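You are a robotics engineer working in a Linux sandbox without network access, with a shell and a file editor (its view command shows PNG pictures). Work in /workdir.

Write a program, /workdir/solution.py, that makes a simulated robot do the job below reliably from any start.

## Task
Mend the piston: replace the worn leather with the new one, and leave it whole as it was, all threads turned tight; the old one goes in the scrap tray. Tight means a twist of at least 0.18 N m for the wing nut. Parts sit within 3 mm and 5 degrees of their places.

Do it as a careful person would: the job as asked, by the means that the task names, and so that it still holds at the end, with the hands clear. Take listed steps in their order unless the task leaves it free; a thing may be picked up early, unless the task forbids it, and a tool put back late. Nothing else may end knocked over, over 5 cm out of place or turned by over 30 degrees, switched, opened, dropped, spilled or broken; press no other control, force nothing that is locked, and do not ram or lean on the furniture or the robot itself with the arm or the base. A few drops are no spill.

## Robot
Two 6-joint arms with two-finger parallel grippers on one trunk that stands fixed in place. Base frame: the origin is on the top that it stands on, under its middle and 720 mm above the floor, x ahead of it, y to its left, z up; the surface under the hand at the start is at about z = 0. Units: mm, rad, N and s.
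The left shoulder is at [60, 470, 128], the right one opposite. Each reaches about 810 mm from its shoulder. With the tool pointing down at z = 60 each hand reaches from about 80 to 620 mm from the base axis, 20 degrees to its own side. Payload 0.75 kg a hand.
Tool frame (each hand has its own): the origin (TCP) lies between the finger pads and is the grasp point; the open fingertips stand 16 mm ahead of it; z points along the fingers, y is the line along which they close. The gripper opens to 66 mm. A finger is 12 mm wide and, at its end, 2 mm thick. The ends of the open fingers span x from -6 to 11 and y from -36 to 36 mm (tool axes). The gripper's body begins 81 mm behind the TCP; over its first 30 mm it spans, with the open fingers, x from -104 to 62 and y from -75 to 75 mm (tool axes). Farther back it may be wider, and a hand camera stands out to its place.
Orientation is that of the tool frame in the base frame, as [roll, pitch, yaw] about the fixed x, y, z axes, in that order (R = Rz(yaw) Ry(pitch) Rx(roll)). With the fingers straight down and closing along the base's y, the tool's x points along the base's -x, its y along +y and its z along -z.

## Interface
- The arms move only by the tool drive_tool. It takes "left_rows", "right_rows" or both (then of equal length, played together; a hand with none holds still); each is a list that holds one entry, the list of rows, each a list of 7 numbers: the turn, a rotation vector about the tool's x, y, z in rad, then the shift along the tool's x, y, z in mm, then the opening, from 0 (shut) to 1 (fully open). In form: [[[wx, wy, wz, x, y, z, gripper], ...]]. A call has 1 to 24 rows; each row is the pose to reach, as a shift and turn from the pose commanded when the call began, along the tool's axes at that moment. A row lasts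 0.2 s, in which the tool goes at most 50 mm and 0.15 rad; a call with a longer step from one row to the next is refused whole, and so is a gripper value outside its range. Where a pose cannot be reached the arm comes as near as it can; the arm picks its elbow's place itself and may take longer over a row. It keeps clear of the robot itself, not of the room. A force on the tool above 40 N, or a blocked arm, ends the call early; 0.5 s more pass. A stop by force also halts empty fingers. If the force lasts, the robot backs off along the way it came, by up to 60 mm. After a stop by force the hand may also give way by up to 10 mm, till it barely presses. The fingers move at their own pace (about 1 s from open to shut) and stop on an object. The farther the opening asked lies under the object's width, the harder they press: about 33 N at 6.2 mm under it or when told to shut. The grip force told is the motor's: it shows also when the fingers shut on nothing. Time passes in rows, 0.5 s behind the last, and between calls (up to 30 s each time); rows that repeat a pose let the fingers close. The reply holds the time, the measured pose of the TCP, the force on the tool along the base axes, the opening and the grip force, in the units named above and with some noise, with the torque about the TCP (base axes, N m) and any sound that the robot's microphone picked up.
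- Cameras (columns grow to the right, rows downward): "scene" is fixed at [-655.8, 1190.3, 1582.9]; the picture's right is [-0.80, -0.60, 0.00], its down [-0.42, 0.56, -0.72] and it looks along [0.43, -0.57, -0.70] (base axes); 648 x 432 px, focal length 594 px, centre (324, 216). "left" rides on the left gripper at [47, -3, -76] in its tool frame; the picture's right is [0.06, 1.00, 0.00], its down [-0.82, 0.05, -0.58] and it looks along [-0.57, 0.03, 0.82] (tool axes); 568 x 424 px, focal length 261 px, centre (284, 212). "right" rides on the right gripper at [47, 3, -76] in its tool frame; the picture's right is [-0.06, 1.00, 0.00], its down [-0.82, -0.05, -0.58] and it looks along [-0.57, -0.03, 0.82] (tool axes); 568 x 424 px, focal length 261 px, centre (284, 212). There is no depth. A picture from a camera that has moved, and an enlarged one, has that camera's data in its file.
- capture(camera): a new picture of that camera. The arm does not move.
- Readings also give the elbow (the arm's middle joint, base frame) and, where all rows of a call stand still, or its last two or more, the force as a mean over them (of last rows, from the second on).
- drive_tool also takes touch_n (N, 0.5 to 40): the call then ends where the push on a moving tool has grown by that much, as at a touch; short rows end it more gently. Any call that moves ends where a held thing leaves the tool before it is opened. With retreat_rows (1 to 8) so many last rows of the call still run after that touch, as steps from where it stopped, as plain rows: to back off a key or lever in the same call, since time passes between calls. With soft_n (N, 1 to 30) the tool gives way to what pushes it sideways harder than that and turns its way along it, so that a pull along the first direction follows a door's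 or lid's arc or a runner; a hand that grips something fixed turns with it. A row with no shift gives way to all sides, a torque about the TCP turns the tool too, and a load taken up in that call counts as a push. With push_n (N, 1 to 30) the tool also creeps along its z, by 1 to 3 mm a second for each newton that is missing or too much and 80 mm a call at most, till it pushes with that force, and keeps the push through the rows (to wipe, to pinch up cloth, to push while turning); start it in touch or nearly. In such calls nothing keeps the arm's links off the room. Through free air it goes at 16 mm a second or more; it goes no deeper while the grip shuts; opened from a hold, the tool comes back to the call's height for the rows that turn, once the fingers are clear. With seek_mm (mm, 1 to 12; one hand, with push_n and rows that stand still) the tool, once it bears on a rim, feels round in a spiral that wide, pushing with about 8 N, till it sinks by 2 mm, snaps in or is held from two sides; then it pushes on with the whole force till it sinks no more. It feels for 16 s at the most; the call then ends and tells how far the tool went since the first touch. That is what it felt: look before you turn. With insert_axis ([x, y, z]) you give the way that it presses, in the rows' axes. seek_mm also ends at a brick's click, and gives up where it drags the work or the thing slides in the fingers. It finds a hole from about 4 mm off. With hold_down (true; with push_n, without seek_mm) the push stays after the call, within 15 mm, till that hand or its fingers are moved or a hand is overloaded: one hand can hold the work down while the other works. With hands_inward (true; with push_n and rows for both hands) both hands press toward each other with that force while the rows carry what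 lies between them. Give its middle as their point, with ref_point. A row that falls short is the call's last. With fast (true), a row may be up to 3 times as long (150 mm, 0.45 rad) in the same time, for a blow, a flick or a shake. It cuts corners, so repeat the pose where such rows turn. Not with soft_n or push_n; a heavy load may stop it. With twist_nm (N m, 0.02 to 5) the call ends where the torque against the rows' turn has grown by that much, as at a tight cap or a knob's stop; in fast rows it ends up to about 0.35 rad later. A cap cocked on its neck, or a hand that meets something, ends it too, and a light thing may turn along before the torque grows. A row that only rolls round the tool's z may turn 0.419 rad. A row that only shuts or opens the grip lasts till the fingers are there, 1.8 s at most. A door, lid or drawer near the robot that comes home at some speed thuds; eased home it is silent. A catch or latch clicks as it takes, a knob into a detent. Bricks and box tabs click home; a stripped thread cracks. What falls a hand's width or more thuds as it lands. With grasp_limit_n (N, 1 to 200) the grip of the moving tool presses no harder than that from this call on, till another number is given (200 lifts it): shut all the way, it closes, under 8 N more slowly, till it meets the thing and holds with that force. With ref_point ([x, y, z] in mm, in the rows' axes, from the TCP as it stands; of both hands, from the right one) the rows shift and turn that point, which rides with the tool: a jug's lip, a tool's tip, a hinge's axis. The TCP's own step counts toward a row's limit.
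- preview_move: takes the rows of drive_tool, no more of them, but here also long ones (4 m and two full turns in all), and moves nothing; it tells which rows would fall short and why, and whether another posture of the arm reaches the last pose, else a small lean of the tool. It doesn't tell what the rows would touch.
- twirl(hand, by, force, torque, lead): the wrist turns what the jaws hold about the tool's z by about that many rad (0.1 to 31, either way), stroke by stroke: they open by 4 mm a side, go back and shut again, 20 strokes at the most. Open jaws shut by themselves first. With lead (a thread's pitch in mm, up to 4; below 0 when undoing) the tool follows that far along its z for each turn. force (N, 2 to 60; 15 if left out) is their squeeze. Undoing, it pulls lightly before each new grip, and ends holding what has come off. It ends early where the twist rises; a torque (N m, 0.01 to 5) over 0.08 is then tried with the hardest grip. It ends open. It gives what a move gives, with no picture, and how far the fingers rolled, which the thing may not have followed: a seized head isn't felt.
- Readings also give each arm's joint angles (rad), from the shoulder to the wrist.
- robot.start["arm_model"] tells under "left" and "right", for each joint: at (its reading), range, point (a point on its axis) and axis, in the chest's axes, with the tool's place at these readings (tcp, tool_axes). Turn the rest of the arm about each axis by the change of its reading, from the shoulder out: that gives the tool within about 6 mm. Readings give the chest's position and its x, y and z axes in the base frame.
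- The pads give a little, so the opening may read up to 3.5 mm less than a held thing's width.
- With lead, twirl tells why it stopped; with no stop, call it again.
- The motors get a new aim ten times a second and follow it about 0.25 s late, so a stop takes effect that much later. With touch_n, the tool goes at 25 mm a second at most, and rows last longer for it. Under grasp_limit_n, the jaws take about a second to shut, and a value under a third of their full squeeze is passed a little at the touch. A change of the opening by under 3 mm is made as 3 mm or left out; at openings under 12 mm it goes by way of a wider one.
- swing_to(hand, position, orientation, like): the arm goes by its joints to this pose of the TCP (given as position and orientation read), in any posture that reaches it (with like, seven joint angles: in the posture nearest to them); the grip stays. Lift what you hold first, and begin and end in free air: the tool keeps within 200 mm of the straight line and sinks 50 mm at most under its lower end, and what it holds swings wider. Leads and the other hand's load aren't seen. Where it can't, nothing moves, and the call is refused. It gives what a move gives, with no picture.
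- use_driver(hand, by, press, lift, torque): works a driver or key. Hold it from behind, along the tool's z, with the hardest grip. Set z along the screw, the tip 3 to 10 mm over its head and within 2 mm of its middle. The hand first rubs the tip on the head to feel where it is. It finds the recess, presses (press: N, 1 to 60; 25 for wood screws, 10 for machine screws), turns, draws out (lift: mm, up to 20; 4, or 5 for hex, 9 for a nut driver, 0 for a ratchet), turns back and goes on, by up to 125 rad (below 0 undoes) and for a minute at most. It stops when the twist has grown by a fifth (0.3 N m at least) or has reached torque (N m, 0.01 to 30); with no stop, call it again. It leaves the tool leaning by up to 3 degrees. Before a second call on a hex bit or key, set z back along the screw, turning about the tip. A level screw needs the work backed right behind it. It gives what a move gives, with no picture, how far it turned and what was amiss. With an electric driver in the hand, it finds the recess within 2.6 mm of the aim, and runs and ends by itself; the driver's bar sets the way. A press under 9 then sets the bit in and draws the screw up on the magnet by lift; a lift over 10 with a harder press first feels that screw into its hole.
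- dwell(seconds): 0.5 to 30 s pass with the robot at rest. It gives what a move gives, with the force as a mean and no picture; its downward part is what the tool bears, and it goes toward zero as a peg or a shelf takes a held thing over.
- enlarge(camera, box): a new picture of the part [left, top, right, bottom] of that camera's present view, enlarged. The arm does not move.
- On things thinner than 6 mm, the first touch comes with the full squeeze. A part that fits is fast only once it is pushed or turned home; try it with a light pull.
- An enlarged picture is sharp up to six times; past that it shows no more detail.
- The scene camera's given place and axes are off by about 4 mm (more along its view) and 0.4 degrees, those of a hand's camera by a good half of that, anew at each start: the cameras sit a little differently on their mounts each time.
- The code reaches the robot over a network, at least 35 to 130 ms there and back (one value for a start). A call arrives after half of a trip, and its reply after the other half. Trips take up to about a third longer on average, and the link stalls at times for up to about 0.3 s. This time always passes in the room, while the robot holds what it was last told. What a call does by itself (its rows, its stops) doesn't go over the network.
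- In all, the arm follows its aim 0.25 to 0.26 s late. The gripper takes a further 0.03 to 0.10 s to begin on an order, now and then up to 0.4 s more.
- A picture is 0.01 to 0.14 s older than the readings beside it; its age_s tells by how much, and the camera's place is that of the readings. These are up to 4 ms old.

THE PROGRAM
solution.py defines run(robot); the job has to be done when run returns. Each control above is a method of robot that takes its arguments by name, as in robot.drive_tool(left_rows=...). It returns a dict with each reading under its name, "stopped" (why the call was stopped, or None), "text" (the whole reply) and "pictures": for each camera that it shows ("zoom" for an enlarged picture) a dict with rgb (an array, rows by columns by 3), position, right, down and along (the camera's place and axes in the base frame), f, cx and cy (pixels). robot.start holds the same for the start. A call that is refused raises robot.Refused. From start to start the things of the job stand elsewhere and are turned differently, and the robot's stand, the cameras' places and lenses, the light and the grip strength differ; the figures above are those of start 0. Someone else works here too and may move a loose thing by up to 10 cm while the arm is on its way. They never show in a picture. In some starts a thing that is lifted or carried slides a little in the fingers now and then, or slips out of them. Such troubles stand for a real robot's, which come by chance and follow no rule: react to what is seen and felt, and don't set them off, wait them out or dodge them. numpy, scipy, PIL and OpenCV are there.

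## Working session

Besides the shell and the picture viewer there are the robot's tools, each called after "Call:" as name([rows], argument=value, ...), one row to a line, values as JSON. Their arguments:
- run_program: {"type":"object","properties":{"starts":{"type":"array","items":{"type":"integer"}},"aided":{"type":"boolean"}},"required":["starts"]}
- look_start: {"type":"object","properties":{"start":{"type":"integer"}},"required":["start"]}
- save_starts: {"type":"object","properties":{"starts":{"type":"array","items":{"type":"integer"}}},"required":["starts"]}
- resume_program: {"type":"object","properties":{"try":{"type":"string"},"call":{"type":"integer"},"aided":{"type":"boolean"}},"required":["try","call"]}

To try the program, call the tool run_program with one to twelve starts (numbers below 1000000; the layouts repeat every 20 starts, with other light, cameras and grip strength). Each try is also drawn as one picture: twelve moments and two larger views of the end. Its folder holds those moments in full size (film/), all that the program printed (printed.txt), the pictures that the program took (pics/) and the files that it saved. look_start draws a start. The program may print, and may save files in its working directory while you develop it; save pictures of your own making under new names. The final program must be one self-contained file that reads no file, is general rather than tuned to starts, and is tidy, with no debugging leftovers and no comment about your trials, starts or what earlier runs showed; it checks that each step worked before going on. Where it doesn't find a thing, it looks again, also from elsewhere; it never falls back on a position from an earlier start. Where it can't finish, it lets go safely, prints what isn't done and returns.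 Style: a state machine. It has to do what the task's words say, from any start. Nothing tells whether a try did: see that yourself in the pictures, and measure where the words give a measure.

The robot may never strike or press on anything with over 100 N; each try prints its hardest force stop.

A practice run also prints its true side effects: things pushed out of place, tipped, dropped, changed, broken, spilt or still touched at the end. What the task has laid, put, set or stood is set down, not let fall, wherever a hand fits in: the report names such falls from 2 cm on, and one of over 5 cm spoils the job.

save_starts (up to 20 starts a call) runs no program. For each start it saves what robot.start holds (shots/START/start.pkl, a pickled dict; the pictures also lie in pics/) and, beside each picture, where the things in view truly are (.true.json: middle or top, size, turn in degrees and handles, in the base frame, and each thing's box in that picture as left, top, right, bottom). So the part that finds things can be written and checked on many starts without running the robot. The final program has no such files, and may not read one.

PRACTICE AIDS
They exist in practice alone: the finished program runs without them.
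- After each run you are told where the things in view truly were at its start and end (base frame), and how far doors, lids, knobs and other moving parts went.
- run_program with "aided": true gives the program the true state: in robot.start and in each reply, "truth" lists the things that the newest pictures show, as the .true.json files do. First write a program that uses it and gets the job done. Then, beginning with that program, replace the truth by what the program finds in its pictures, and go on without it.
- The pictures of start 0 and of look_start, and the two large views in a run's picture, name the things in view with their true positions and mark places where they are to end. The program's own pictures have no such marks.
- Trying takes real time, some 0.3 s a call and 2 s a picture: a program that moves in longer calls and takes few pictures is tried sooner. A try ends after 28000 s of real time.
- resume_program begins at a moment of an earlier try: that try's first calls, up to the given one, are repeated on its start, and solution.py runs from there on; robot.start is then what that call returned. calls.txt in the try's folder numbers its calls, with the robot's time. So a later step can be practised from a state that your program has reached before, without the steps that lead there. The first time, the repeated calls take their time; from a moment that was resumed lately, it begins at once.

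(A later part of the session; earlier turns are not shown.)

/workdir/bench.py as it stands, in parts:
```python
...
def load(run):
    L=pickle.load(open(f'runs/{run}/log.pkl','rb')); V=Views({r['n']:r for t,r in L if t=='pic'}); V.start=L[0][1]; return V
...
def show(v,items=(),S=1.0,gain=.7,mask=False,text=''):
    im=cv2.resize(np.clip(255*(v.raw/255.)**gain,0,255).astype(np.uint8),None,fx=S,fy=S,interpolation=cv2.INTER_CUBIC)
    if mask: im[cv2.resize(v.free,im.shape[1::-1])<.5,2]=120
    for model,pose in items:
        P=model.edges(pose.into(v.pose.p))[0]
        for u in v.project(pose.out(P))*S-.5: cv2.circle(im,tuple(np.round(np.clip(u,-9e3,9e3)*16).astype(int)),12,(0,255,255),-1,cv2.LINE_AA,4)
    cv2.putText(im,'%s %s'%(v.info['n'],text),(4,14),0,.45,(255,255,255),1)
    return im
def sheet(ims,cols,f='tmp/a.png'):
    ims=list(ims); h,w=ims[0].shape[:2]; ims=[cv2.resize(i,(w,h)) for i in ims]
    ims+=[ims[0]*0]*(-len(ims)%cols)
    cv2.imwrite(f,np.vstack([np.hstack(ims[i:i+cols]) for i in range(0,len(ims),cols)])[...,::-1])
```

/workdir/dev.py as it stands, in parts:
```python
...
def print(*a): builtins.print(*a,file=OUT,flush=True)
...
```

```bash
cd /workdir && cat > lg.sh <<'E'
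# lg.sh run pattern after
grep -m1 -A${3:-30} "$2" /workdir/runs/$1/dev.txt | cut -c1-${4:-150}
E
sh lg.sh 016_start2 "see worn" 22; sh lg.sh 016_start4 "see worn" 22; grep -m2 -A28 "see wing nut" runs/016_start2/dev.txt | tail -28 | cut -c1-150 | head -0; sh lg.sh 016_start2 "see wing nut 0.60" 16;  grep "STATE\|Trying" runs/016_start4/dev.txt | tr '\n' ' ' | cut -c1-600
```

```text
see worn leather 0.86 0.93 [244.13 -24.65  72.23] [-0.34  0.08] tool [24.23  0.13 78.04] | true [247.0, -23.0, 79.0] y-99.0 t0
  #296 jaws<take_off<scrap_leather l t 388.5 p [244.4 -25.8 154. ] lead [ -1 -45   5   1 -12   3] F [ 2.3 -7.2  1.2] Mz -0.01 q7 -0.02 w 65.9 0.2
  #297 slide<close_on<take_off l t 389.7 p [244.8 -27.  143.9] lead [ 0 -4  2 -2 -7  8] F [ 1.  -1.4  2.7] Mz -0.02 q7 -0.02 w 65.9 0.0
  #298 slide<close_on<take_off l t 390.8 p [244.9 -26.9 133.3] lead [ 0 -3 -5  0  3  2] F [ 0.8 -2.5  2.1] Mz -0.02 q7 -0.02 w 65.9 0.0
  #299 slide<close_on<take_off l t 392.0 p [244.6 -26.6 124.3] lead [ 1 -3  0 -4 -5  6] F [ 1.  -0.4  2.1] Mz 0.01 q7 -0.02 w 65.9 0.0
  #300 slide<close_on<take_off l t 393.1 p [245.3 -26.9 114.2] lead [ 1 -5  1 -4 -6 12] F [ 0.9 -2.   1.7] Mz 0.01 q7 -0.02 w 65.9 0.0
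  #301 slide<close_on<take_off l t 394.3 p [245.5 -26.9 105.3] lead [ 1 -4  2 -3 -7 10] F [ 0.  -1.1  2.4] Mz -0.01 q7 -0.03 w 65.9 0.0
  #302 slide<close_on<take_off l t 395.4 p [245.  -27.2  94.9] lead [ 1 -6  0  1 -4  3] F [ 0.9 -2.6  1.2] Mz 0.01 q7 -0.02 w 65.9 0.1
  #303 jaws<close_on<take_off l t 397.0 p [244.3 -26.6  94.1] lead [ 0 -6 -3  2 -3  2] F [-0.1 -0.   2.2] Mz -0.03 q7 -0.02 w 54.0 3.6
  #304 slide<take_off<scrap_leather l t 398.1 p [244.2 -26.2  96.4] lead [  1 -49 -12  -4   0  12] F [-1.2  0.9 -6.4] Mz 0.02 q7 -0.03 w 54.0 3.2
  #305 slide<take_off<scrap_leather l t 399.3 p [244.3 -26.   96.8] lead [  0 -55 -16   2   5  -2] F [ 0.4 -1.  -7.5] Mz -0.01 q7 -0.02 w 54.0 3.9
  #306 slide<take_off<scrap_leather l t 400.5 p [244.6 -26.1  98.6] lead [ -1 -57 -14   3   1  -4] F [ 0.1  0.1 -5.2] Mz -0.02 q7 -0.02 w 54.0 3.6
  #307 slide<take_off<scrap_leather l t 401.6 p [244.3 -26.2 100.1] lead [  1 -59 -10  -2  -5   7] F [-0.4  0.  -5.8] Mz -0.01 q7 -0.03 w 54.0 3.8
  #308 slide<take_off<scrap_leather l t 402.8 p [244.4 -26.2 100.9] lead [  2 -58   0  -2  -6   3] F [ 1.7 -4.1 -4.7] Mz -0.02 q7 -0.02 w 54.0 3.8
  #309 slide<take_off<scrap_leather l t 403.9 p [244.3 -26.  101.5] lead [  1 -58 -13   0   2   4] F [ 1.4 -2.6 -5.5] Mz -0.01 q7 -0.02 w 54.0 3.9
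  #310 let_go<take_off<scrap_leather l t 405.1 p [244.2 -26.  101.9] lead [  1 -33  -8   0   0   4] F [ 2.1 -2.1 -2.4] Mz -0.03 q7 -0.03 w 54.0 4.0
  #311 jaws<let_go<take_off l t 406.0 p [243.9 -26.  102.2] lead [  1 -32  -8  -2  -1   3] F [ 0.3 -0.4 -1.8] Mz 0.0 q7 -0.03 w 65.9 0.1
  #312 slide<let_go<take_off l t 407.2 p [244.1 -25.8 111.9] lead [  0 -48 -11   2  -2   1] F [ 0.2  1.2 -3.5] Mz -0.02 q7 -0.04 w 65.9 0.0
  #313 slide<let_go<take_off l t 408.3 p [244.1 -26.8 123.5] lead [ -2 -49 -11   3   1   4] F [ 0.7  0.3 -3.2] Mz -0.05 q7 -0.04 w 65.9 0.1
  #314 slide<let_go<take_off l t 409.5 p [243.5 -25.6 127.6] lead [ -2 -47  -8   3  -4   0] F [ 0.1 -0.4 -2.9] Mz -0.01 q7 -0.04 w 65.9 0.1
STATE SCRAP_LEATHER 
  #315 travel<visit_stand<scrap_leather l t 410.6 p [245.4 -27.9 153.3] lead [ -1 -47 -11  -2  -2   5] F [-0.8  0.2 -3.2] Mz 0.01 q7 -0.02 w 65.9 0.1
stand 1.03 0.45 [230.96 -28.15 118.59] [-5.96  0.9 ] 
see worn leather 0.87 0.97 [190.99 -41.72  73.03] [ 0.03 -0.3 ] tool [23.54 -1.4  76.09] | true [190.0, -49.0, 79.0] y-89.0 t0
  #301 jaws<take_off<scrap_leather l t 412.4 p [191.9 -43.4 152.6] lead [-3 -6  2  4 -8  0] F [ 0.3 -0.6  1.8] Mz 0.01 q7 -0.03 w 66.0 0.0
  #302 slide<close_on<take_off l t 413.6 p [192.1 -44.7 144.4] lead [ -2 -44   5   4  -6  -2] F [ 2.7 -7.9  0.9] Mz -0.03 q7 -0.03 w 66.0 0.2
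  #303 slide<close_on<take_off l t 414.8 p [191.7 -43.2 133.9] lead [ 0 -4  0  3 -5 -2] F [ 0.4 -1.4  2.5] Mz 0.0 q7 -0.03 w 66.0 0.2
  #304 slide<close_on<take_off l t 416.0 p [190.7 -44.8 124.8] lead [ 0 -5  1 -2 -3  7] F [ 0.3 -1.7  3.2] Mz -0.02 q7 -0.04 w 66.0 0.0
  #305 slide<close_on<take_off l t 417.1 p [190.9 -43.1 115. ] lead [-1 -3 -2 -3 -5  4] F [ 0.5 -2.   3.1] Mz -0.01 q7 -0.04 w 66.0 0.1
  #306 slide<close_on<take_off l t 418.3 p [191.6 -44.8 106. ] lead [ 0 -5  3 -4 -6  6] F [ 0.5 -1.5  2.6] Mz -0.02 q7 -0.04 w 66.0 0.0
  #307 slide<close_on<take_off l t 419.5 p [192.3 -43.8  95.6] lead [ 1 -7  4 -4 -7  9] F [ 0.5 -0.5  1.7] Mz -0.03 q7 -0.05 w 66.0 0.0
  #308 jaws<close_on<take_off l t 421.3 p [191.8 -43.2  93.8] lead [ 1 -7 -3 -4 -2  3] F [ 0.2 -1.9  3.2] Mz 0.01 q7 -0.04 w 52.1 4.0
  #309 slide<take_off<scrap_leather l t 422.5 p [191.5 -42.7  95.2] lead [  0 -49 -14   0   3   0] F [-0.8  1.5 -1. ] Mz 0.02 q7 -0.04 w 52.2 3.7
  #310 slide<take_off<scrap_leather l t 423.7 p [191.5 -42.9  98.2] lead [ -1 -54 -11   1  -3   2] F [ 0.4  2.7 -6.5] Mz 0.01 q7 -0.05 w 52.1 4.2
  #311 slide<take_off<scrap_leather l t 424.9 p [191.4 -42.7  99.6] lead [ -2 -57 -11   2  -2   0] F [ 0.4 -0.8 -6.5] Mz -0.05 q7 -0.05 w 52.1 4.2
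  #312 slide<take_off<scrap_leather l t 426.1 p [191.8 -42.8 100.4] lead [  0 -59 -11  -4  -4  10] F [ 0.4 -2.3 -5.6] Mz -0.01 q7 -0.06 w 52.2 4.1
  #313 slide<take_off<scrap_leather l t 427.2 p [191.7 -43.  101.4] lead [  2 -59 -10  -7  -2   8] F [ 0.6 -0.4 -6.5] Mz 0.0 q7 -0.04 w 52.2 4.3
  #314 slide<take_off<scrap_leather l t 428.4 p [191.8 -43.  101.7] lead [  0 -59   0  -6  -2  11] F [ 2.3 -9.1 -4.7] Mz 0.02 q7 -0.05 w 52.1 4.2
  #315 slide<take_off<scrap_leather l t 429.6 p [191.6 -42.9 102.2] lead [ -2 -58 -13   3   3  -4] F [-0.5 -0.3 -7. ] Mz 0.0 q7 -0.04 w 52.2 3.8
  #316 let_go<take_off<scrap_leather l t 430.8 p [191.5 -43.1 102.6] lead [  0 -34  -7  -2  -2   8] F [ 0.1  1.2 -4.3] Mz -0.03 q7 -0.05 w 52.1 4.5
  #317 jaws<let_go<take_off l t 432.0 p [191.8 -42.9 103.4] lead [  0 -34  -4   0  -6  -1] F [-0.8  3.2 -3.4] Mz 0.03 q7 -0.04 w 66.0 0.0
  #318 slide<let_go<take_off l t 433.2 p [192.1 -43.3 114. ] lead [  1 -47 -10  -2  -1   6] F [-1.3  0.4 -2.3] Mz 0.0 q7 -0.05 w 66.0 0.0
  #319 slide<let_go<take_off l t 434.4 p [192.1 -44.2 126.9] lead [  2 -48  -6  -4  -3   9] F [ 0.2 -0.3 -2.9] Mz -0.03 q7 -0.04 w 66.0 0.1
STATE SCRAP_LEATHER 
  #320 travel<visit_stand<scrap_leather l t 435.5 p [191.9 -46.4 155. ] lead [  1 -45 -15  -1  10   1] F [-0.1  1.2 -3.8] Mz 0.0 q7 -0.02 w 66.0 0.0
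stand 1.13 0.87 [192.11 -43.17 122.72] [ 0.23 -0.82] 
see wing nut 0.60 0.89 [246.52 -19.03 109.44] [0.47 2.07] tool [ 0.31 -0.63 40.4 ] | true [247.0, -23.0, 122.0] y-172.0 t0
  #119 travel<park<park_nut r t 174.6 p [247.7 -18.2 150. ] lead [  2  -5 -15   0   3  -2] F [-1.7 -2.6 -0.1] Mz -0.02 q7 1.00 w 65.9 0.1
  #120 jaws<take_off<park r t 175.7 p [247.7 -18.  150. ] lead [  2  -6 -14   0   2   0] F [-1.5 -3.9 -0.7] Mz 0.01 q7 1.00 w 35.9 0.1
  #121 slide<close_on<take_off r t 176.9 p [248.2 -17.2 141.3] lead [ -1 -13   0   1   1  -3] F [-0.9 -0.6  0.5] Mz 0.0 q7 1.00 w 35.9 0.1
  #122 slide<close_on<take_off r t 178.1 p [248.2 -17.6 132.3] lead [ 2 -6  4 -1 -5 -3] F [0.2 0.6 0.9] Mz 0.0 q7 1.00 w 35.9 0.0
  #123 slide<close_on<take_off r t 179.2 p [248.  -17.6 126.6] lead [  1 -16   0  -1   0  -9] F [1.  4.  2.2] Mz -0.05 q7 1.01 w 35.9 0.1
  #124 settle<close_on<take_off r t 180.3 p [248.1 -17.2 130. ] lead [  1 -41  -7  -2  -1  -2] F [-1.  -2.4 -3.6] Mz -0.03 q7 1.00 w 35.9 0.1
  #125 jaws<close_on<take_off r t 181.3 p [248.6 -17.8 131.1] lead [  1 -40  -4   2  -7  -2] F [-0.5 -3.  -2.6] Mz 0.04 q7 1.00 w 17.8 29.9
  #126 slide<take_off<park r t 182.5 p [248.5 -17.9 131.9] lead [  2 -43 -21  -3  12  -5] F [ -2.1  -3.7 -13.5] Mz 0.01 q7 1.00 w 17.8 29.8
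  #127 let_go<take_off<park r t 183.6 p [248.5 -17.9 131.9] lead [  1 -31  -9  -1   1  -7] F [-1.8 -4.6 -4.1] Mz -0.02 q7 1.00 w 17.8 29.4
  #128 jaws<let_go<take_off r t 184.6 p [248.7 -17.6 133. ] lead [  1 -31  -5   0  -2  -2] F [-2.  -4.4 -4.6] Mz 0.0 q7 1.00 w 35.9 0.0
  #129 slide<let_go<take_off r t 185.7 p [248.6 -17.7 143.9] lead [  1 -42 -13   0   0  -6] F [-0.8 -1.4 -3.9] Mz 0.02 q7 1.00 w 35.9 0.1
  #130 slide<let_go<take_off r t 186.9 p [248.8 -16.7 154.6] lead [  0 -44 -14  -1   5  -2] F [-0.7 -0.5 -3.6] Mz 0.0 q7 0.99 w 35.9 0.2
  #131 slide<let_go<take_off r t 188.0 p [249.6 -17.6 157.2] lead [  1 -44 -12   2   3  -7] F [-0.2 -1.7 -3.9] Mz -0.02 q7 1.00 w 35.9 0.0
STATE UNSCREW 
  #132 jaws<visit_stand<see_nut r t 189.2 p [249.2 -16.7 159.3] lead [  0 -44  -6  -1   0   3] F [ 0.4  1.5 -1.7] Mz -0.03 q7 0.99 w 65.9 0.0
  #133 travel<visit_stand<see_nut r t 190.7 p [248.8 -17.4 151.9] lead [ -1 -46   5   2  -1   3] F [2.9 8.1 2. ] Mz 0.01 q7 1.19 w 65.9 0.0
STATE SURVEY  STATE UNSCREW  STATE PARK_NUT  STATE UNSCREW  STATE PARK_NUT  STATE PARK_FOLLOWER  STATE SCRAP_LEATHER  STATE SCRAP_LEATHER  Trying to put the worn leather in the scrap tray: the worn leather slipped from the fingers. STATE SCRAP_LEATHER  Trying to put the worn leather in the scrap tray: the fingers met something over the worn leather. STATE SCRAP_LEATHER  Trying to put the worn leather in the scrap tray: the fingers met something over the worn leather. STATE SCRAP_LEATHER  Trying to put the worn leather in the scrap tray: the fingers met something over the worn leather. STATE SC
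```

```bash
cd /workdir && cat > t20.py <<'E'
from bench import *
import sys
ims=[]
for r,lo in (('016_start2',316),('016_start4',320)):
    V=load(r); ks=[k for k in V if k>=lo]
    print([(k,V[k].info['truth']['worn leather']['centre'],V[k].info['truth']['worn leather']['tilt']) for k in ks[:30:3]])
    ims+=[show(V[k]) for k in ks[:3]]
sheet(ims,3)
E
python t20.py; grep -A14 "old held" runs/009_start1/printed.txt | cut -c1-130;  grep -m1 -B12 "slipped" runs/016_start4/dev.txt | cut -c1-190
```

```text
[(316, [246.0, -22.0, 87.0], 0), (320, [246.0, -22.0, 87.0], 0), (326, [246.0, -22.0, 87.0], 0), (330, [246.0, -22.0, 87.0], 0), (342, [246.0, -22.0, 87.0], 0), (346, [246.0, -22.0, 87.0], 0), (352, [246.0, -22.0, 87.0], 0), (356, [246.0, -22.0, 87.0], 0), (361, [246.0, -22.0, 87.0], 0), (365, [246.0, -22.0, 87.0], 0)]
[(321, [191.0, -49.0, 81.0], 4), (324, [191.0, -49.0, 81.0], 4), (357, [191.0, -48.0, 82.0], 4), (360, [191.0, -48.0, 82.0], 4), (391, [191.0, -48.0, 82.0], 4), (422, [191.0, -48.0, 82.0], 4), (450, [191.0, -48.0, 82.0], 4), (453, [191.0, -48.0, 82.0], 4)]
old held 0.48 0.84 [227.47  -6.99  67.94] [ 1.38  2.08 57.25] yaw 84 in tool [ 6.87  0.27 23.17] [-15.26  -0.06 -55.23] new  [274.
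  #201 move<run l t 239.1 p [227.5  -5.2  91.8] lag [ 6.15  2.46 -2.96] F [ 2.8 -1.7 -4.7] M [-0.29 -0.08 -0.02] q7 -0.04 w 50.8 1
  #202 move<run l t 240.7 p [227.4  -4.9 101.2] lag [ 6.91  4.32 -9.33] F [ 2.5  1.3 -5.8] M [-0.19 -0.07  0.01] q7 -0.03 w 50.8 1
  #203 move<run l t 242.3 p [227.   -5.6 103.9] lag [  6.98   5.4  -21.01] F [ 3.   0.4 -6.6] M [-0.15 -0.07  0.01] q7 -0.04 w 50.
  #204 move<run l t 244.1 p [226.8  -6.  121.1] lag [  6.57   6.   -23.47] F [ 3.5  1.2 -7.5] M [-0.11 -0.1   0.01] q7 -0.04 w 50.
  #205 move<run l t 245.5 p [227.1  -6.6 129.8] lag [  6.16   5.94 -25.23] F [ 2.9  2.6 -7.6] M [-0.09 -0.06 -0.02] q7 -0.04 w 50.
  #206 move<run l t 246.9 p [225.7  -9.7 149.4] lag [  4.06   2.7  -15.38] F [ 1.2 -1.8 -1.7] M [-0.03  0.01 -0.01] q7 -0.04 w 51.
  #207 move<run l t 248.1 p [225.8  -7.9 151.5] lag [  1.77   1.18 -11.43] F [ 0.1  0.8 -1.9] M [-0.15 -0.01  0.04] q7 -0.04 w 51.
  #208 move<run l t 249.3 p [226.6  -6.1 158. ] lag [-0.02  1.39 -8.97] F [-1.3  1.9 -2.1] M [-0.11 -0.06 -0.02] q7 -0.03 w 51.0 1
  #209 move<run l t 250.5 p [228.5  -5.8 163.3] lag [-0.19  1.83 -9.21] F [-1.5  1.3 -2.9] M [-0.11 -0.07  0.02] q7 -0.03 w 51.0 1
old lifted 0.63 0.90 [229.24  -8.58 138.36] [ 0.72  3.85 57.17] yaw 87 in tool [ 5.55  0.12 24.57] [-13.41   0.01 -55.71] new  [27
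  #212 move<run l t 252.9 p [260.3 170.4 175.7] lag [ 0.11 -0.29 -2.39] F [ 3.1 -4.7 -0.2] M [ 0.04 -0.03  0.02] q7 -0.07 w 51.0 1
  #214 move<run l t 254.8 p [259.4 170.   64.1] lag [ 3.69 -1.75  7.74] F [0.8 0.4 2.2] M [ 0.13  0.08 -0.02] q7 -0.08 w 51.0 14.5
  #216 move<run l t 257.1 p [255.7 172.1  37.9] lag [ 4.12 -0.97  6.67] F [ 0.4 -0.8  3.2] M [ 0.14  0.07 -0.04] q7 -0.07 w 51.0 1
  #217 move<run l t 259.5 p [255.5 170.9  25. ] lag [0. 0. 0.] F [ 0.9 -1.2  3.1] M [-0.21 -0.07  0.05] q7 -0.09 w 51.0 14.5 stopp
  #330 slide<close_on<take_off l t 443.3 p [192.3 -45.4 104.9] lead [ 1 -5  0 -3 -4 10] F [ 0.2 -2.1  2.2] Mz -0.02 q7 -0.05 w 66.0 0.0
  #331 slide<close_on<take_off l t 444.5 p [193.3 -46.3  94.6] lead [ 1 -7  0 -4 -1  7] F [ 1.  -1.   1.7] Mz -0.02 q7 -0.05 w 66.0 0.2
  #332 settle<close_on<take_off l t 445.7 p [194.2 -45.7  95.4] lead [  4 -45 -13  -4   4   5] F [ 0.2 -1.  -1.9] Mz -0.01 q7 -0.04 w 66.0 0.1
  #333 settle<close_on<take_off l t 446.9 p [192.9 -45.7  96.6] lead [  3 -44  -8   3   0   7] F [ 2.  -3.5 -1. ] Mz -0.04 q7 -0.05 w 66.0 0.2
  #334 jaws<close_on<take_off l t 448.6 p [192.5 -45.8  97.1] lead [  3 -43  -7   2  -1   1] F [ 0.9 -1.1 -1.7] Mz 0.0 q7 -0.04 w 52.2 3.8
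  #335 slide<take_off<scrap_leather l t 449.8 p [192.4 -45.1  98.1] lead [  2 -48 -18  -1   7   9] F [ 0.2  0.9 -1.6] Mz -0.01 q7 -0.04 w 52.3 3.3
  #336 slide<take_off<scrap_leather l t 451.0 p [192.5 -45.4 101.5] lead [  1 -52 -16   0   2   0] F [-1.4  2.4 -6.3] Mz -0.01 q7 -0.04 w 52.3 3.9
  #337 slide<take_off<scrap_leather l t 452.2 p [192.7 -46.8 105.7] lead [  0 -57  -7   1  -6   0] F [ 0.2  2.4 -7.1] Mz -0.03 q7 -0.04 w 52.3 3.9
  #338 slide<take_off<scrap_leather l t 453.4 p [192.5 -46.5 106.2] lead [  0 -61   3   1   2   2] F [ 1.9 -5.6 -3.7] Mz -0.01 q7 -0.04 w 52.3 3.7
  #339 slide<take_off<scrap_leather l t 454.6 p [192.1 -45.3 107. ] lead [ -1 -59   4   0  -1   3] F [ 2.6 -6.7 -2.8] Mz -0.01 q7 -0.04 w 52.2 3.8
  #340 slide<take_off<scrap_leather l t 455.8 p [192.3 -45.3 107.9] lead [ -1 -58 -12   2  -4   1] F [-1.1  0.9 -7.6] Mz 0.01 q7 -0.04 w 52.3 3.9
  #341 slide<take_off<scrap_leather l t 457.5 p [193.4 -47.1 117.6] lead [0 0 0 0 0 0] F [ 0.9 -0.1 -3.1] Mz 0.02 q7 -0.05 w 39.6 0.0 stopped in row 3 (left hand): the held thing left the to
Trying to put the worn leather in the scrap tray: the worn leather slipped from the fingers.
```

View /workdir/tmp/a.png

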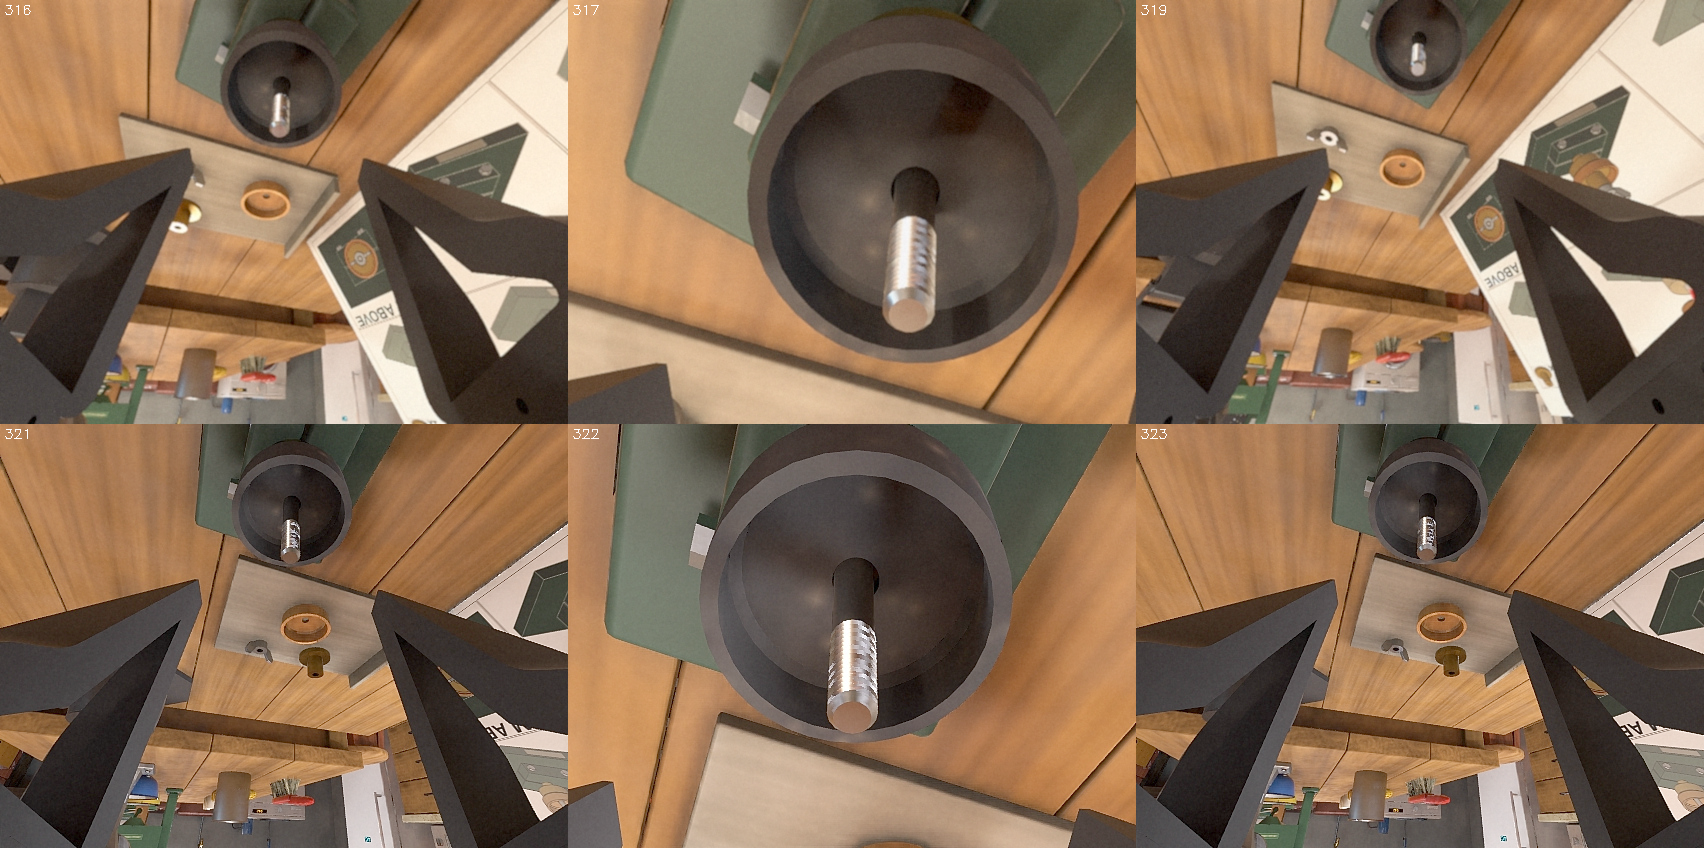

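```bash
cd /workdir && ls && wc -l src/*.py dev.py && cat src/a_vision.py
```

```text
arm1.py
bench.py
dev.py
exp4.py
exp6.py
exp7.py
kin1.py
lg.sh
mk.sh
old
pics
runs
shots
solution.py
src
start0
t13.py
t14.py
t15.py
t16.py
t17.py
t18.py
t19.py
t20.py
tmp
vis1.py
  346 src/a_vision.py
  184 src/b_arm.py
  522 src/c_job.py
   52 dev.py
 1104 total
from collections import Counter
from dataclasses import dataclass
from enum import Enum

import cv2
import numpy as np
from scipy.spatial.transform import Rotation as Rot

UP = np.array([0.0, 0.0, 1.0])


def unit(v):
    return v / np.maximum(np.linalg.norm(v, axis=-1, keepdims=True), 1e-9)


def across(v):
    return np.hypot(v[..., 0], v[..., 1])


def turn(vector):
    return Rot.from_rotvec(vector).as_matrix()


def rotvec(R):
    return Rot.from_matrix(R).as_rotvec()


def wrap(angle, period=2 * np.pi):
    return (angle + period / 2) % period - period / 2


def between(a, b):
    """The smallest rotation that takes direction a to direction b."""
    axis = np.cross(a, b)
    return turn(unit(axis) * np.arctan2(np.linalg.norm(axis), a @ b))


class Pose:
    def __init__(self, p=(0, 0, 0), R=np.eye(3)):
        self.p, self.R = np.array(p, float), np.array(R, float)

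    def __matmul__(self, other):
        return Pose(self.out(other.p), self.R @ other.R)

    def __add__(self, shift):
        return Pose(self.p + shift, self.R)

    def inv(self):
        return Pose(-self.R.T @ self.p, self.R.T)

    def out(self, points):
        return np.asarray(points, float) @ self.R.T + self.p

    def into(self, points):
        return (np.asarray(points, float) - self.p) @ self.R

    @property
    def axis(self):
        return self.R[:, 2]

    @property
    def yaw(self):
        return np.arctan2(self.R[1, 0], self.R[0, 0])


def screw(z, angle=0.0):
    return Pose(UP * z, turn(UP * angle))


class View:
    def __init__(self, picture):
        axes = np.column_stack([picture[k] for k in ("right", "down", "along")])
        self.pose = Pose(picture["position"], Rot.from_matrix(axes).as_matrix())
        self.f, self.centre = picture["f"], np.array([picture["cx"], picture["cy"]])
        self.rgb = cv2.GaussianBlur(picture["rgb"].astype(np.float32), (0, 0), 0.7)
        self.log = np.log(self.rgb + 12)
        self.free = np.ones(self.rgb.shape[:2], np.float32)
        self.size = np.array(self.free.shape[::-1])

    def project(self, points):
        q = self.pose.into(points)
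        return self.centre + self.f * q[..., :2] / np.maximum(q[..., 2:], 1.0)

    def read(self, image, uv):
        flat = (uv.reshape(-1, 2) - 0.5).astype(np.float32)
        grid = np.pad(flat, ((0, -len(flat) % 1024), (0, 0))).reshape(-1, 1024, 2)
        got = cv2.remap(image, grid, None, cv2.INTER_LINEAR, borderValue=0)
        return got.reshape(-1, *image.shape[2:])[:len(flat)].reshape(uv.shape[:-1] + image.shape[2:])

    def cover(self, points):
        hull = cv2.convexHull(np.clip(self.project(points), -9e3, 9e3).astype(np.int32))
        cv2.fillConvexPoly(self.free, hull, 0)

    def cover_fingers(self, tool, width):
        corners = np.array([[9, -0.7, 16.5], [-2, -0.7, 16.5], [-35, 7.5, -70], [28, 41, -58],
                            [28, 110, -58], [-35, 110, -70], [17, 22, -18]]) + [0, width / 2, 0]
        for side in (-1, 1):
            self.cover(tool.out(corners * [1, side, 1]))

    def tensor(self, blur):
        g = cv2.GaussianBlur(self.log, (0, 0), blur)
        gx, gy = (cv2.Sobel(g, cv2.CV_32F, *d, scale=0.125 * (0.7 + blur)) for d in ((1, 0), (0, 1)))
        return np.stack([(gx * gx).sum(2), (gx * gy).sum(2), (gy * gy).sum(2)], -1) * self.free[..., None]


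def segment(a, b, step=2.0):
    a, b = np.array(a, float), np.array(b, float)
    n = max(2, int(np.linalg.norm(b - a) / step))
    return a + ((np.arange(n) + 0.5) / n)[:, None] * (b - a), np.tile(unit(b - a), (n, 1))


class Outline:
    """A polygon in (r, z), with a quick test of what lies inside it."""

    def __init__(self, corners):
        self.corners = np.array(corners, float)
        self.map = np.zeros((1302, 302), np.uint8)
        cv2.fillPoly(self.map, [np.round(self.corners * 10 + [0, 1]).astype(np.int32)], 1)
        self.map = cv2.erode(self.map, np.ones((3, 3), np.uint8))

    def holds(self, r, z):
        return self.map[np.clip(z * 10 + 1.5, 0, 1301).astype(int), np.clip(r * 10 + 0.5, 0, 301).astype(int)] > 0

    def sides(self):
        return zip(self.corners, np.roll(self.corners, -1, 0))


class Turned:
    """A solid of revolution, with or without a pair of flat wings along its x."""

    def __init__(self, profile, rings, wing=None):
        self.profile, self.rings, self.wing = Outline(profile), rings, wing and Outline(wing)

    def holds(self, q):
        inside = self.profile.holds(np.hypot(q[..., 0], q[..., 1]), q[..., 2])
        if self.wing:
            inside |= (np.abs(q[..., 1]) < 1.9) & self.wing.holds(np.abs(q[..., 0]), q[..., 2])
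        return inside

    def lines(self, eye):
        for r, z in self.profile.corners[self.rings]:
            a = np.linspace(0, 2 * np.pi, int(16 + 2 * r), endpoint=False)
            yield np.c_[r * np.cos(a), r * np.sin(a), 0 * a + z], np.c_[-np.sin(a), np.cos(a), 0 * a]
        for (r, z0), (r1, z1) in self.profile.sides():
            if r == r1 and z1 > z0 + 5 and np.hypot(*eye[:2]) > 1.2 * r:
                for side in (-1, 1):
                    a = np.arctan2(eye[1], eye[0]) + side * np.arccos(r / np.hypot(*eye[:2]))
                    yield segment(*([r * np.cos(a), r * np.sin(a), z] for z in (z0, z1)), 3.0)
        if self.wing:
            for (r0, z0), (r1, z1) in list(self.wing.sides())[:-1]:
                for x in (-1, 1):
                    for y in (-2, 2):
                        yield segment([x * r0, y, z0], [x * r1, y, z1])


class Slab:
    """A flat box on the table, seen by its outline; its edges are rounded."""

    def __init__(self, a, b, top, radius, material):
        self.a, self.b, self.top, self.radius, self.material = a, b, top, radius, material

    def holds(self, q):
        return np.zeros(q.shape[:-1], bool)

    def lines(self, eye):
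        a, b, top, rho = self.a, self.b, self.top, self.radius
        for n, reach, half in (([1, 0, 0], a, b), ([0, 1, 0], b, a), ([-1, 0, 0], a, b), ([0, -1, 0], b, a)):
            n = np.array(n, float)
            t = np.cross(UP, n)
            m = unit(np.cross(t, eye - n * reach - UP * top / 2))
            m *= np.sign(m @ n)
            mid = n * (reach - rho) + UP * (top - rho if m[2] > 0 else rho) + rho * m
            yield segment(mid + t * (4 - half), mid + t * (half - 4), 3.0)


class Model:
    """Bodies at fixed places in one frame; 'screens' only hide what is behind them."""

    def __init__(self, bodies, screens=()):
        self.bodies, self.screens = list(bodies), list(screens)

    def edges(self, eye):
        P, T, K = [], [], []
        for body, place in self.bodies:
            for p, t in body.lines(place.into(eye)):
                P.append(place.out(p))
                T.append(t @ place.R.T)
                K.append(np.full(len(p), isinstance(body, Slab)))
        P, T, K = map(np.concatenate, (P, T, K))
        steps = np.r_[np.arange(0.7, 30, 0.7), np.arange(30, 170, 2.0)]
        rays = P[:, None] + unit(eye - P)[:, None] * steps[:, None]
        seen = np.ones(len(P), bool)
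        for body, place in self.bodies + self.screens:
            seen &= ~body.holds(place.into(rays)).any(1)
        return P[seen], T[seen], K[seen]


PLATE = Slab(70, 55, 14, 3, "paint")
BOARD = Slab(80, 110, 8, 1, "pale")
TRAY = Slab(65, 65, 28, 1, "steel")
ROD = Turned([(0, 64), (20.9, 64), (20.9, 70), (3.9, 70), (3.9, 116.3), (2.85, 118), (0, 118)], [2, 5])
LEATHER = Turned([(4.5, 0), (25.5, 0), (27.8, 4), (27.8, 18), (24.45, 18), (24.45, 4), (4.5, 4)], [3, 4, 6])
FOLLOWER = Turned([(4.5, 0), (21.95, 0), (21.95, 6), (10.9, 6), (10.9, 30), (4.5, 30)], [2, 3, 4, 5])
HUB = Turned([(4.25, 0), (9.4, 0), (9.4, 11), (4.25, 11)], [1, 2, 3])
NUT = Turned(HUB.profile.corners, HUB.rings, [(9, 0), (18, 8), (23, 17), (22, 22), (16, 21), (9, 11)])


def match(view, model, pose, reach):
    """Looks across each edge of the model for the nearest edge of the picture."""
    P, T, slab = model.edges(pose.into(view.pose.p))
    W = pose.out(P)
    uv = view.project(W)
    t = unit(view.project(pose.out(P + 0.1 * T)) - uv)
    n = np.c_[-t[:, 1], t[:, 0]]
    q = view.pose.into(W)
    scale = view.f / q[:, 2]
    span = max(2.5, reach * np.median(scale))
    s = np.arange(-np.ceil(span) - 1, np.ceil(span) + 1.1, 0.5)
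    line = uv[:, None] + s[:, None] * n[:, None]
    band = line[:, :, None] + np.array([-1.0, 0, 1])[:, None] * t[:, None, None]
    colour = view.read(view.rgb, band).mean(2)
    change = colour[:, 2:] - colour[:, :-2]
    slope = np.linalg.norm(change / (colour.mean(1, keepdims=True) + 12), axis=-1)
    slope = np.where(slab[:, None], np.maximum(change[..., 0] - change[..., 1], 0) / 50, slope)
    s = s[2:-2]
    a, b, c = slope[:, :-2], slope[:, 1:-1], slope[:, 2:]
    merit = np.where((b > a) & (b >= c), b, 0) * np.exp(-(s / span) ** 2)
    i, j = np.arange(len(P)), merit.argmax(1)
    a, b, c = a[i, j], b[i, j], c[i, j]
    off = s[j] + 0.25 * (a - c) / np.minimum(a - 2 * b + c, -1e-6)
    free = view.read(view.free, line).min(1) > 0.99
    weight = np.where(merit[i, j] > 0, b * b / (b * b + 0.04 ** 2), 0)
    g = np.c_[n, -(n * q[:, :2]).sum(1) / q[:, 2]] @ view.pose.R.T
    return np.c_[g, np.cross(W - pose.p, g)][free], (off / scale)[free], weight[free]


def fit(views, model, guess, spread, reaches):
    """The pose at which the model's edges lie on the pictures' edges, and the share of them that do."""
    pose = guess
    prior = np.diag(1 / np.square(spread))
    for reach in reaches:
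        J, e, w = map(np.concatenate, zip(*[match(v, model, pose, reach) for v in views]))
        drift = np.r_[pose.p - guess.p, rotvec(pose.R @ guess.R.T)]
        step = np.zeros(6)
        for soft in (reach, reach / 2, reach / 3, reach / 4):
            u = w / (1 + ((e - J @ step) / soft) ** 2) ** 2
            step = np.linalg.solve((J.T * u) @ J + prior, (J.T * u) @ e - prior @ drift)
        pose = Pose(pose.p + step[:3], turn(step[3:]) @ pose.R)
    return pose, np.sum(w * (np.abs(e - J @ step) < reach)) / max(len(w), 30)


def edge_score(view, field, points, tangents):
    uv = view.project(points)
    t = unit(view.project(points + 0.1 * tangents) - uv)
    xx, xy, yy = np.moveaxis(view.read(field, uv), -1, 0)
    crosswise = xx * t[..., 1] ** 2 - 2 * xy * t[..., 0] * t[..., 1] + yy * t[..., 0] ** 2
    return ((2 * crosswise - xx - yy) / (xx + yy + 0.04 ** 2)).mean(-1)


def grid(half, step, rise=0.0):
    s, z = (np.arange(-round(h / d), round(h / d) + 1) * d for h, d in ((half, step), (rise, 1.5 * step)))
    return np.stack(np.meshgrid(s, s, z), -1).reshape(-1, 3)


def search(view, model, poses, half, rise, count=1):
    """Tries each pose at shifts up to half sideways and rise in height; the best few that lie apart, with scores."""
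    field, scores = view.tensor(1.5), []
    shifts = grid(half, 2.5 * max(view.pose.into(poses[0].p)[2], 80) / view.f, rise)
    for pose in poses:
        P, T, _ = model.edges(pose.into(view.pose.p))
        P, T = pose.out(P), T @ pose.R.T
        scores.append(np.concatenate([edge_score(view, field, P + part[:, None], T)
                                      for part in np.array_split(shifts, 1 + len(shifts) // 2000)]))
    which, score, found = np.argmax(scores, 0), np.max(scores, 0), []
    for _ in range(count):
        i = score.argmax()
        found.append((poses[which[i]] + shifts[i], score[i]))
        score = np.where(across(shifts - shifts[i]) < 12, -1, score)
    return found


def search_lean(view, model, pose):
    P, T, slab = model.edges(pose.into(view.pose.p))
    P, T = P[~slab], T[~slab]
    leans = np.radians(grid(4, 0.25))
    score = edge_score(view, view.tensor(0.5), pose.out(P + np.cross(leans[:, None], P - 8 * UP)), T @ pose.R.T)
    R = turn(leans[score.argmax()])
    return pose @ Pose(8 * UP - R @ UP * 8, R)


def materials(view):
    """Masks of the table's wood, the stand's green paint, the pale board and bare steel, by their hue beside wood."""
    hue = np.log((view.rgb[..., :2] + 2) / (view.rgb[..., 1:] + 2))
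    brown = (hue[..., 0] > 0.25) & (hue[..., 1] > 0.3) & (view.rgb[..., 0] > 60) & (view.free > 0)
    sample = hue[brown] if brown.any() else np.array([[0.5, 0.6]])
    red, yellow = np.moveaxis(hue - np.median(sample[sample[:, 0] >= np.median(sample[:, 0]) - 0.05], 0), -1, 0)
    wood = (np.abs(red) < 0.17) & (np.abs(yellow) < 0.25)
    paint = (red < -0.38) & (yellow > -0.45) & (view.rgb[..., 1] > 15)
    pale = (np.abs(red + 0.26) < 0.11) & (np.abs(yellow + 0.31) < 0.14)
    masks = dict(wood=wood, paint=paint, pale=pale, steel=~wood & ~paint & ~pale & (yellow < -0.3))
    return {name: (mask * view.free).astype(np.float32) for name, mask in masks.items()}


def find_box(view, box, centre, half):
    """Where the box's outline best parts its material from the table's wood, and how well (2 at best)."""
    masks = materials(view)
    s = np.arange(-half - 150, half + 151, 2.0)
    X, Y = np.meshgrid(centre[0] + s, centre[1] + s)
    uv = view.project(np.stack([X, Y, np.full(X.shape, 0.8 * box.top)], -1))
    contrast, seen = view.read(masks[box.material] - masks["wood"], uv), view.read(view.free, uv)

    def mean(band):
        band = (band / band.sum()).astype(np.float32)
        return cv2.matchTemplate(contrast, band, cv2.TM_CCORR) / np.maximum(cv2.matchTemplate(seen, band, cv2.TM_CCORR), 0.4)

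    k = np.arange(-75, 76) * 2.0
    best = (None, -9.0)
    for yaw in np.radians(np.arange(0, 180, 3)):
        u = np.abs(k * np.cos(yaw) + k[:, None] * np.sin(yaw))
        v = np.abs(-k * np.sin(yaw) + k[:, None] * np.cos(yaw))
        d = np.maximum(u - box.a, v - box.b)
        score = mean((d < 0) & (d > -20)) - mean((d > 0) & (d < 14))
        i, j = np.unravel_index(score.argmax(), score.shape)
        if score[i, j] > best[1]:
            best = Pose([X[i + 75, j + 75], Y[i + 75, j + 75], 0], turn(UP * yaw)), score[i, j]
    return best


class Fingers:
    """The outline of the open fingers as the hand's own camera sees it."""

    def holds(self, q):
        return np.zeros(q.shape[:-1], bool)

    def lines(self, eye):
        for s in (-1, 1):
            yield segment([6.6, s * 32.9, 15.9], [0, s * 32.9, 15.9], 0.8)
            yield segment([-2.6, s * 33.2, 12.8], [-19, s * 37.8, -32], 2.4)
            yield segment([13.2, s * 45.4, -8.4], [8.6, s * 35.6, 14.3], 1.3)


def find_fingers(view, tool):
    model = Model([(Fingers(), Pose())])
    guess, _ = search(view, model, [tool], 8, 8)[0]
    pose, share = fit([view], model, guess, [5, 5, 5, .002, .002, .002], [1.5, 1, .8, .6])
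    return tool.into(pose.p), share
```

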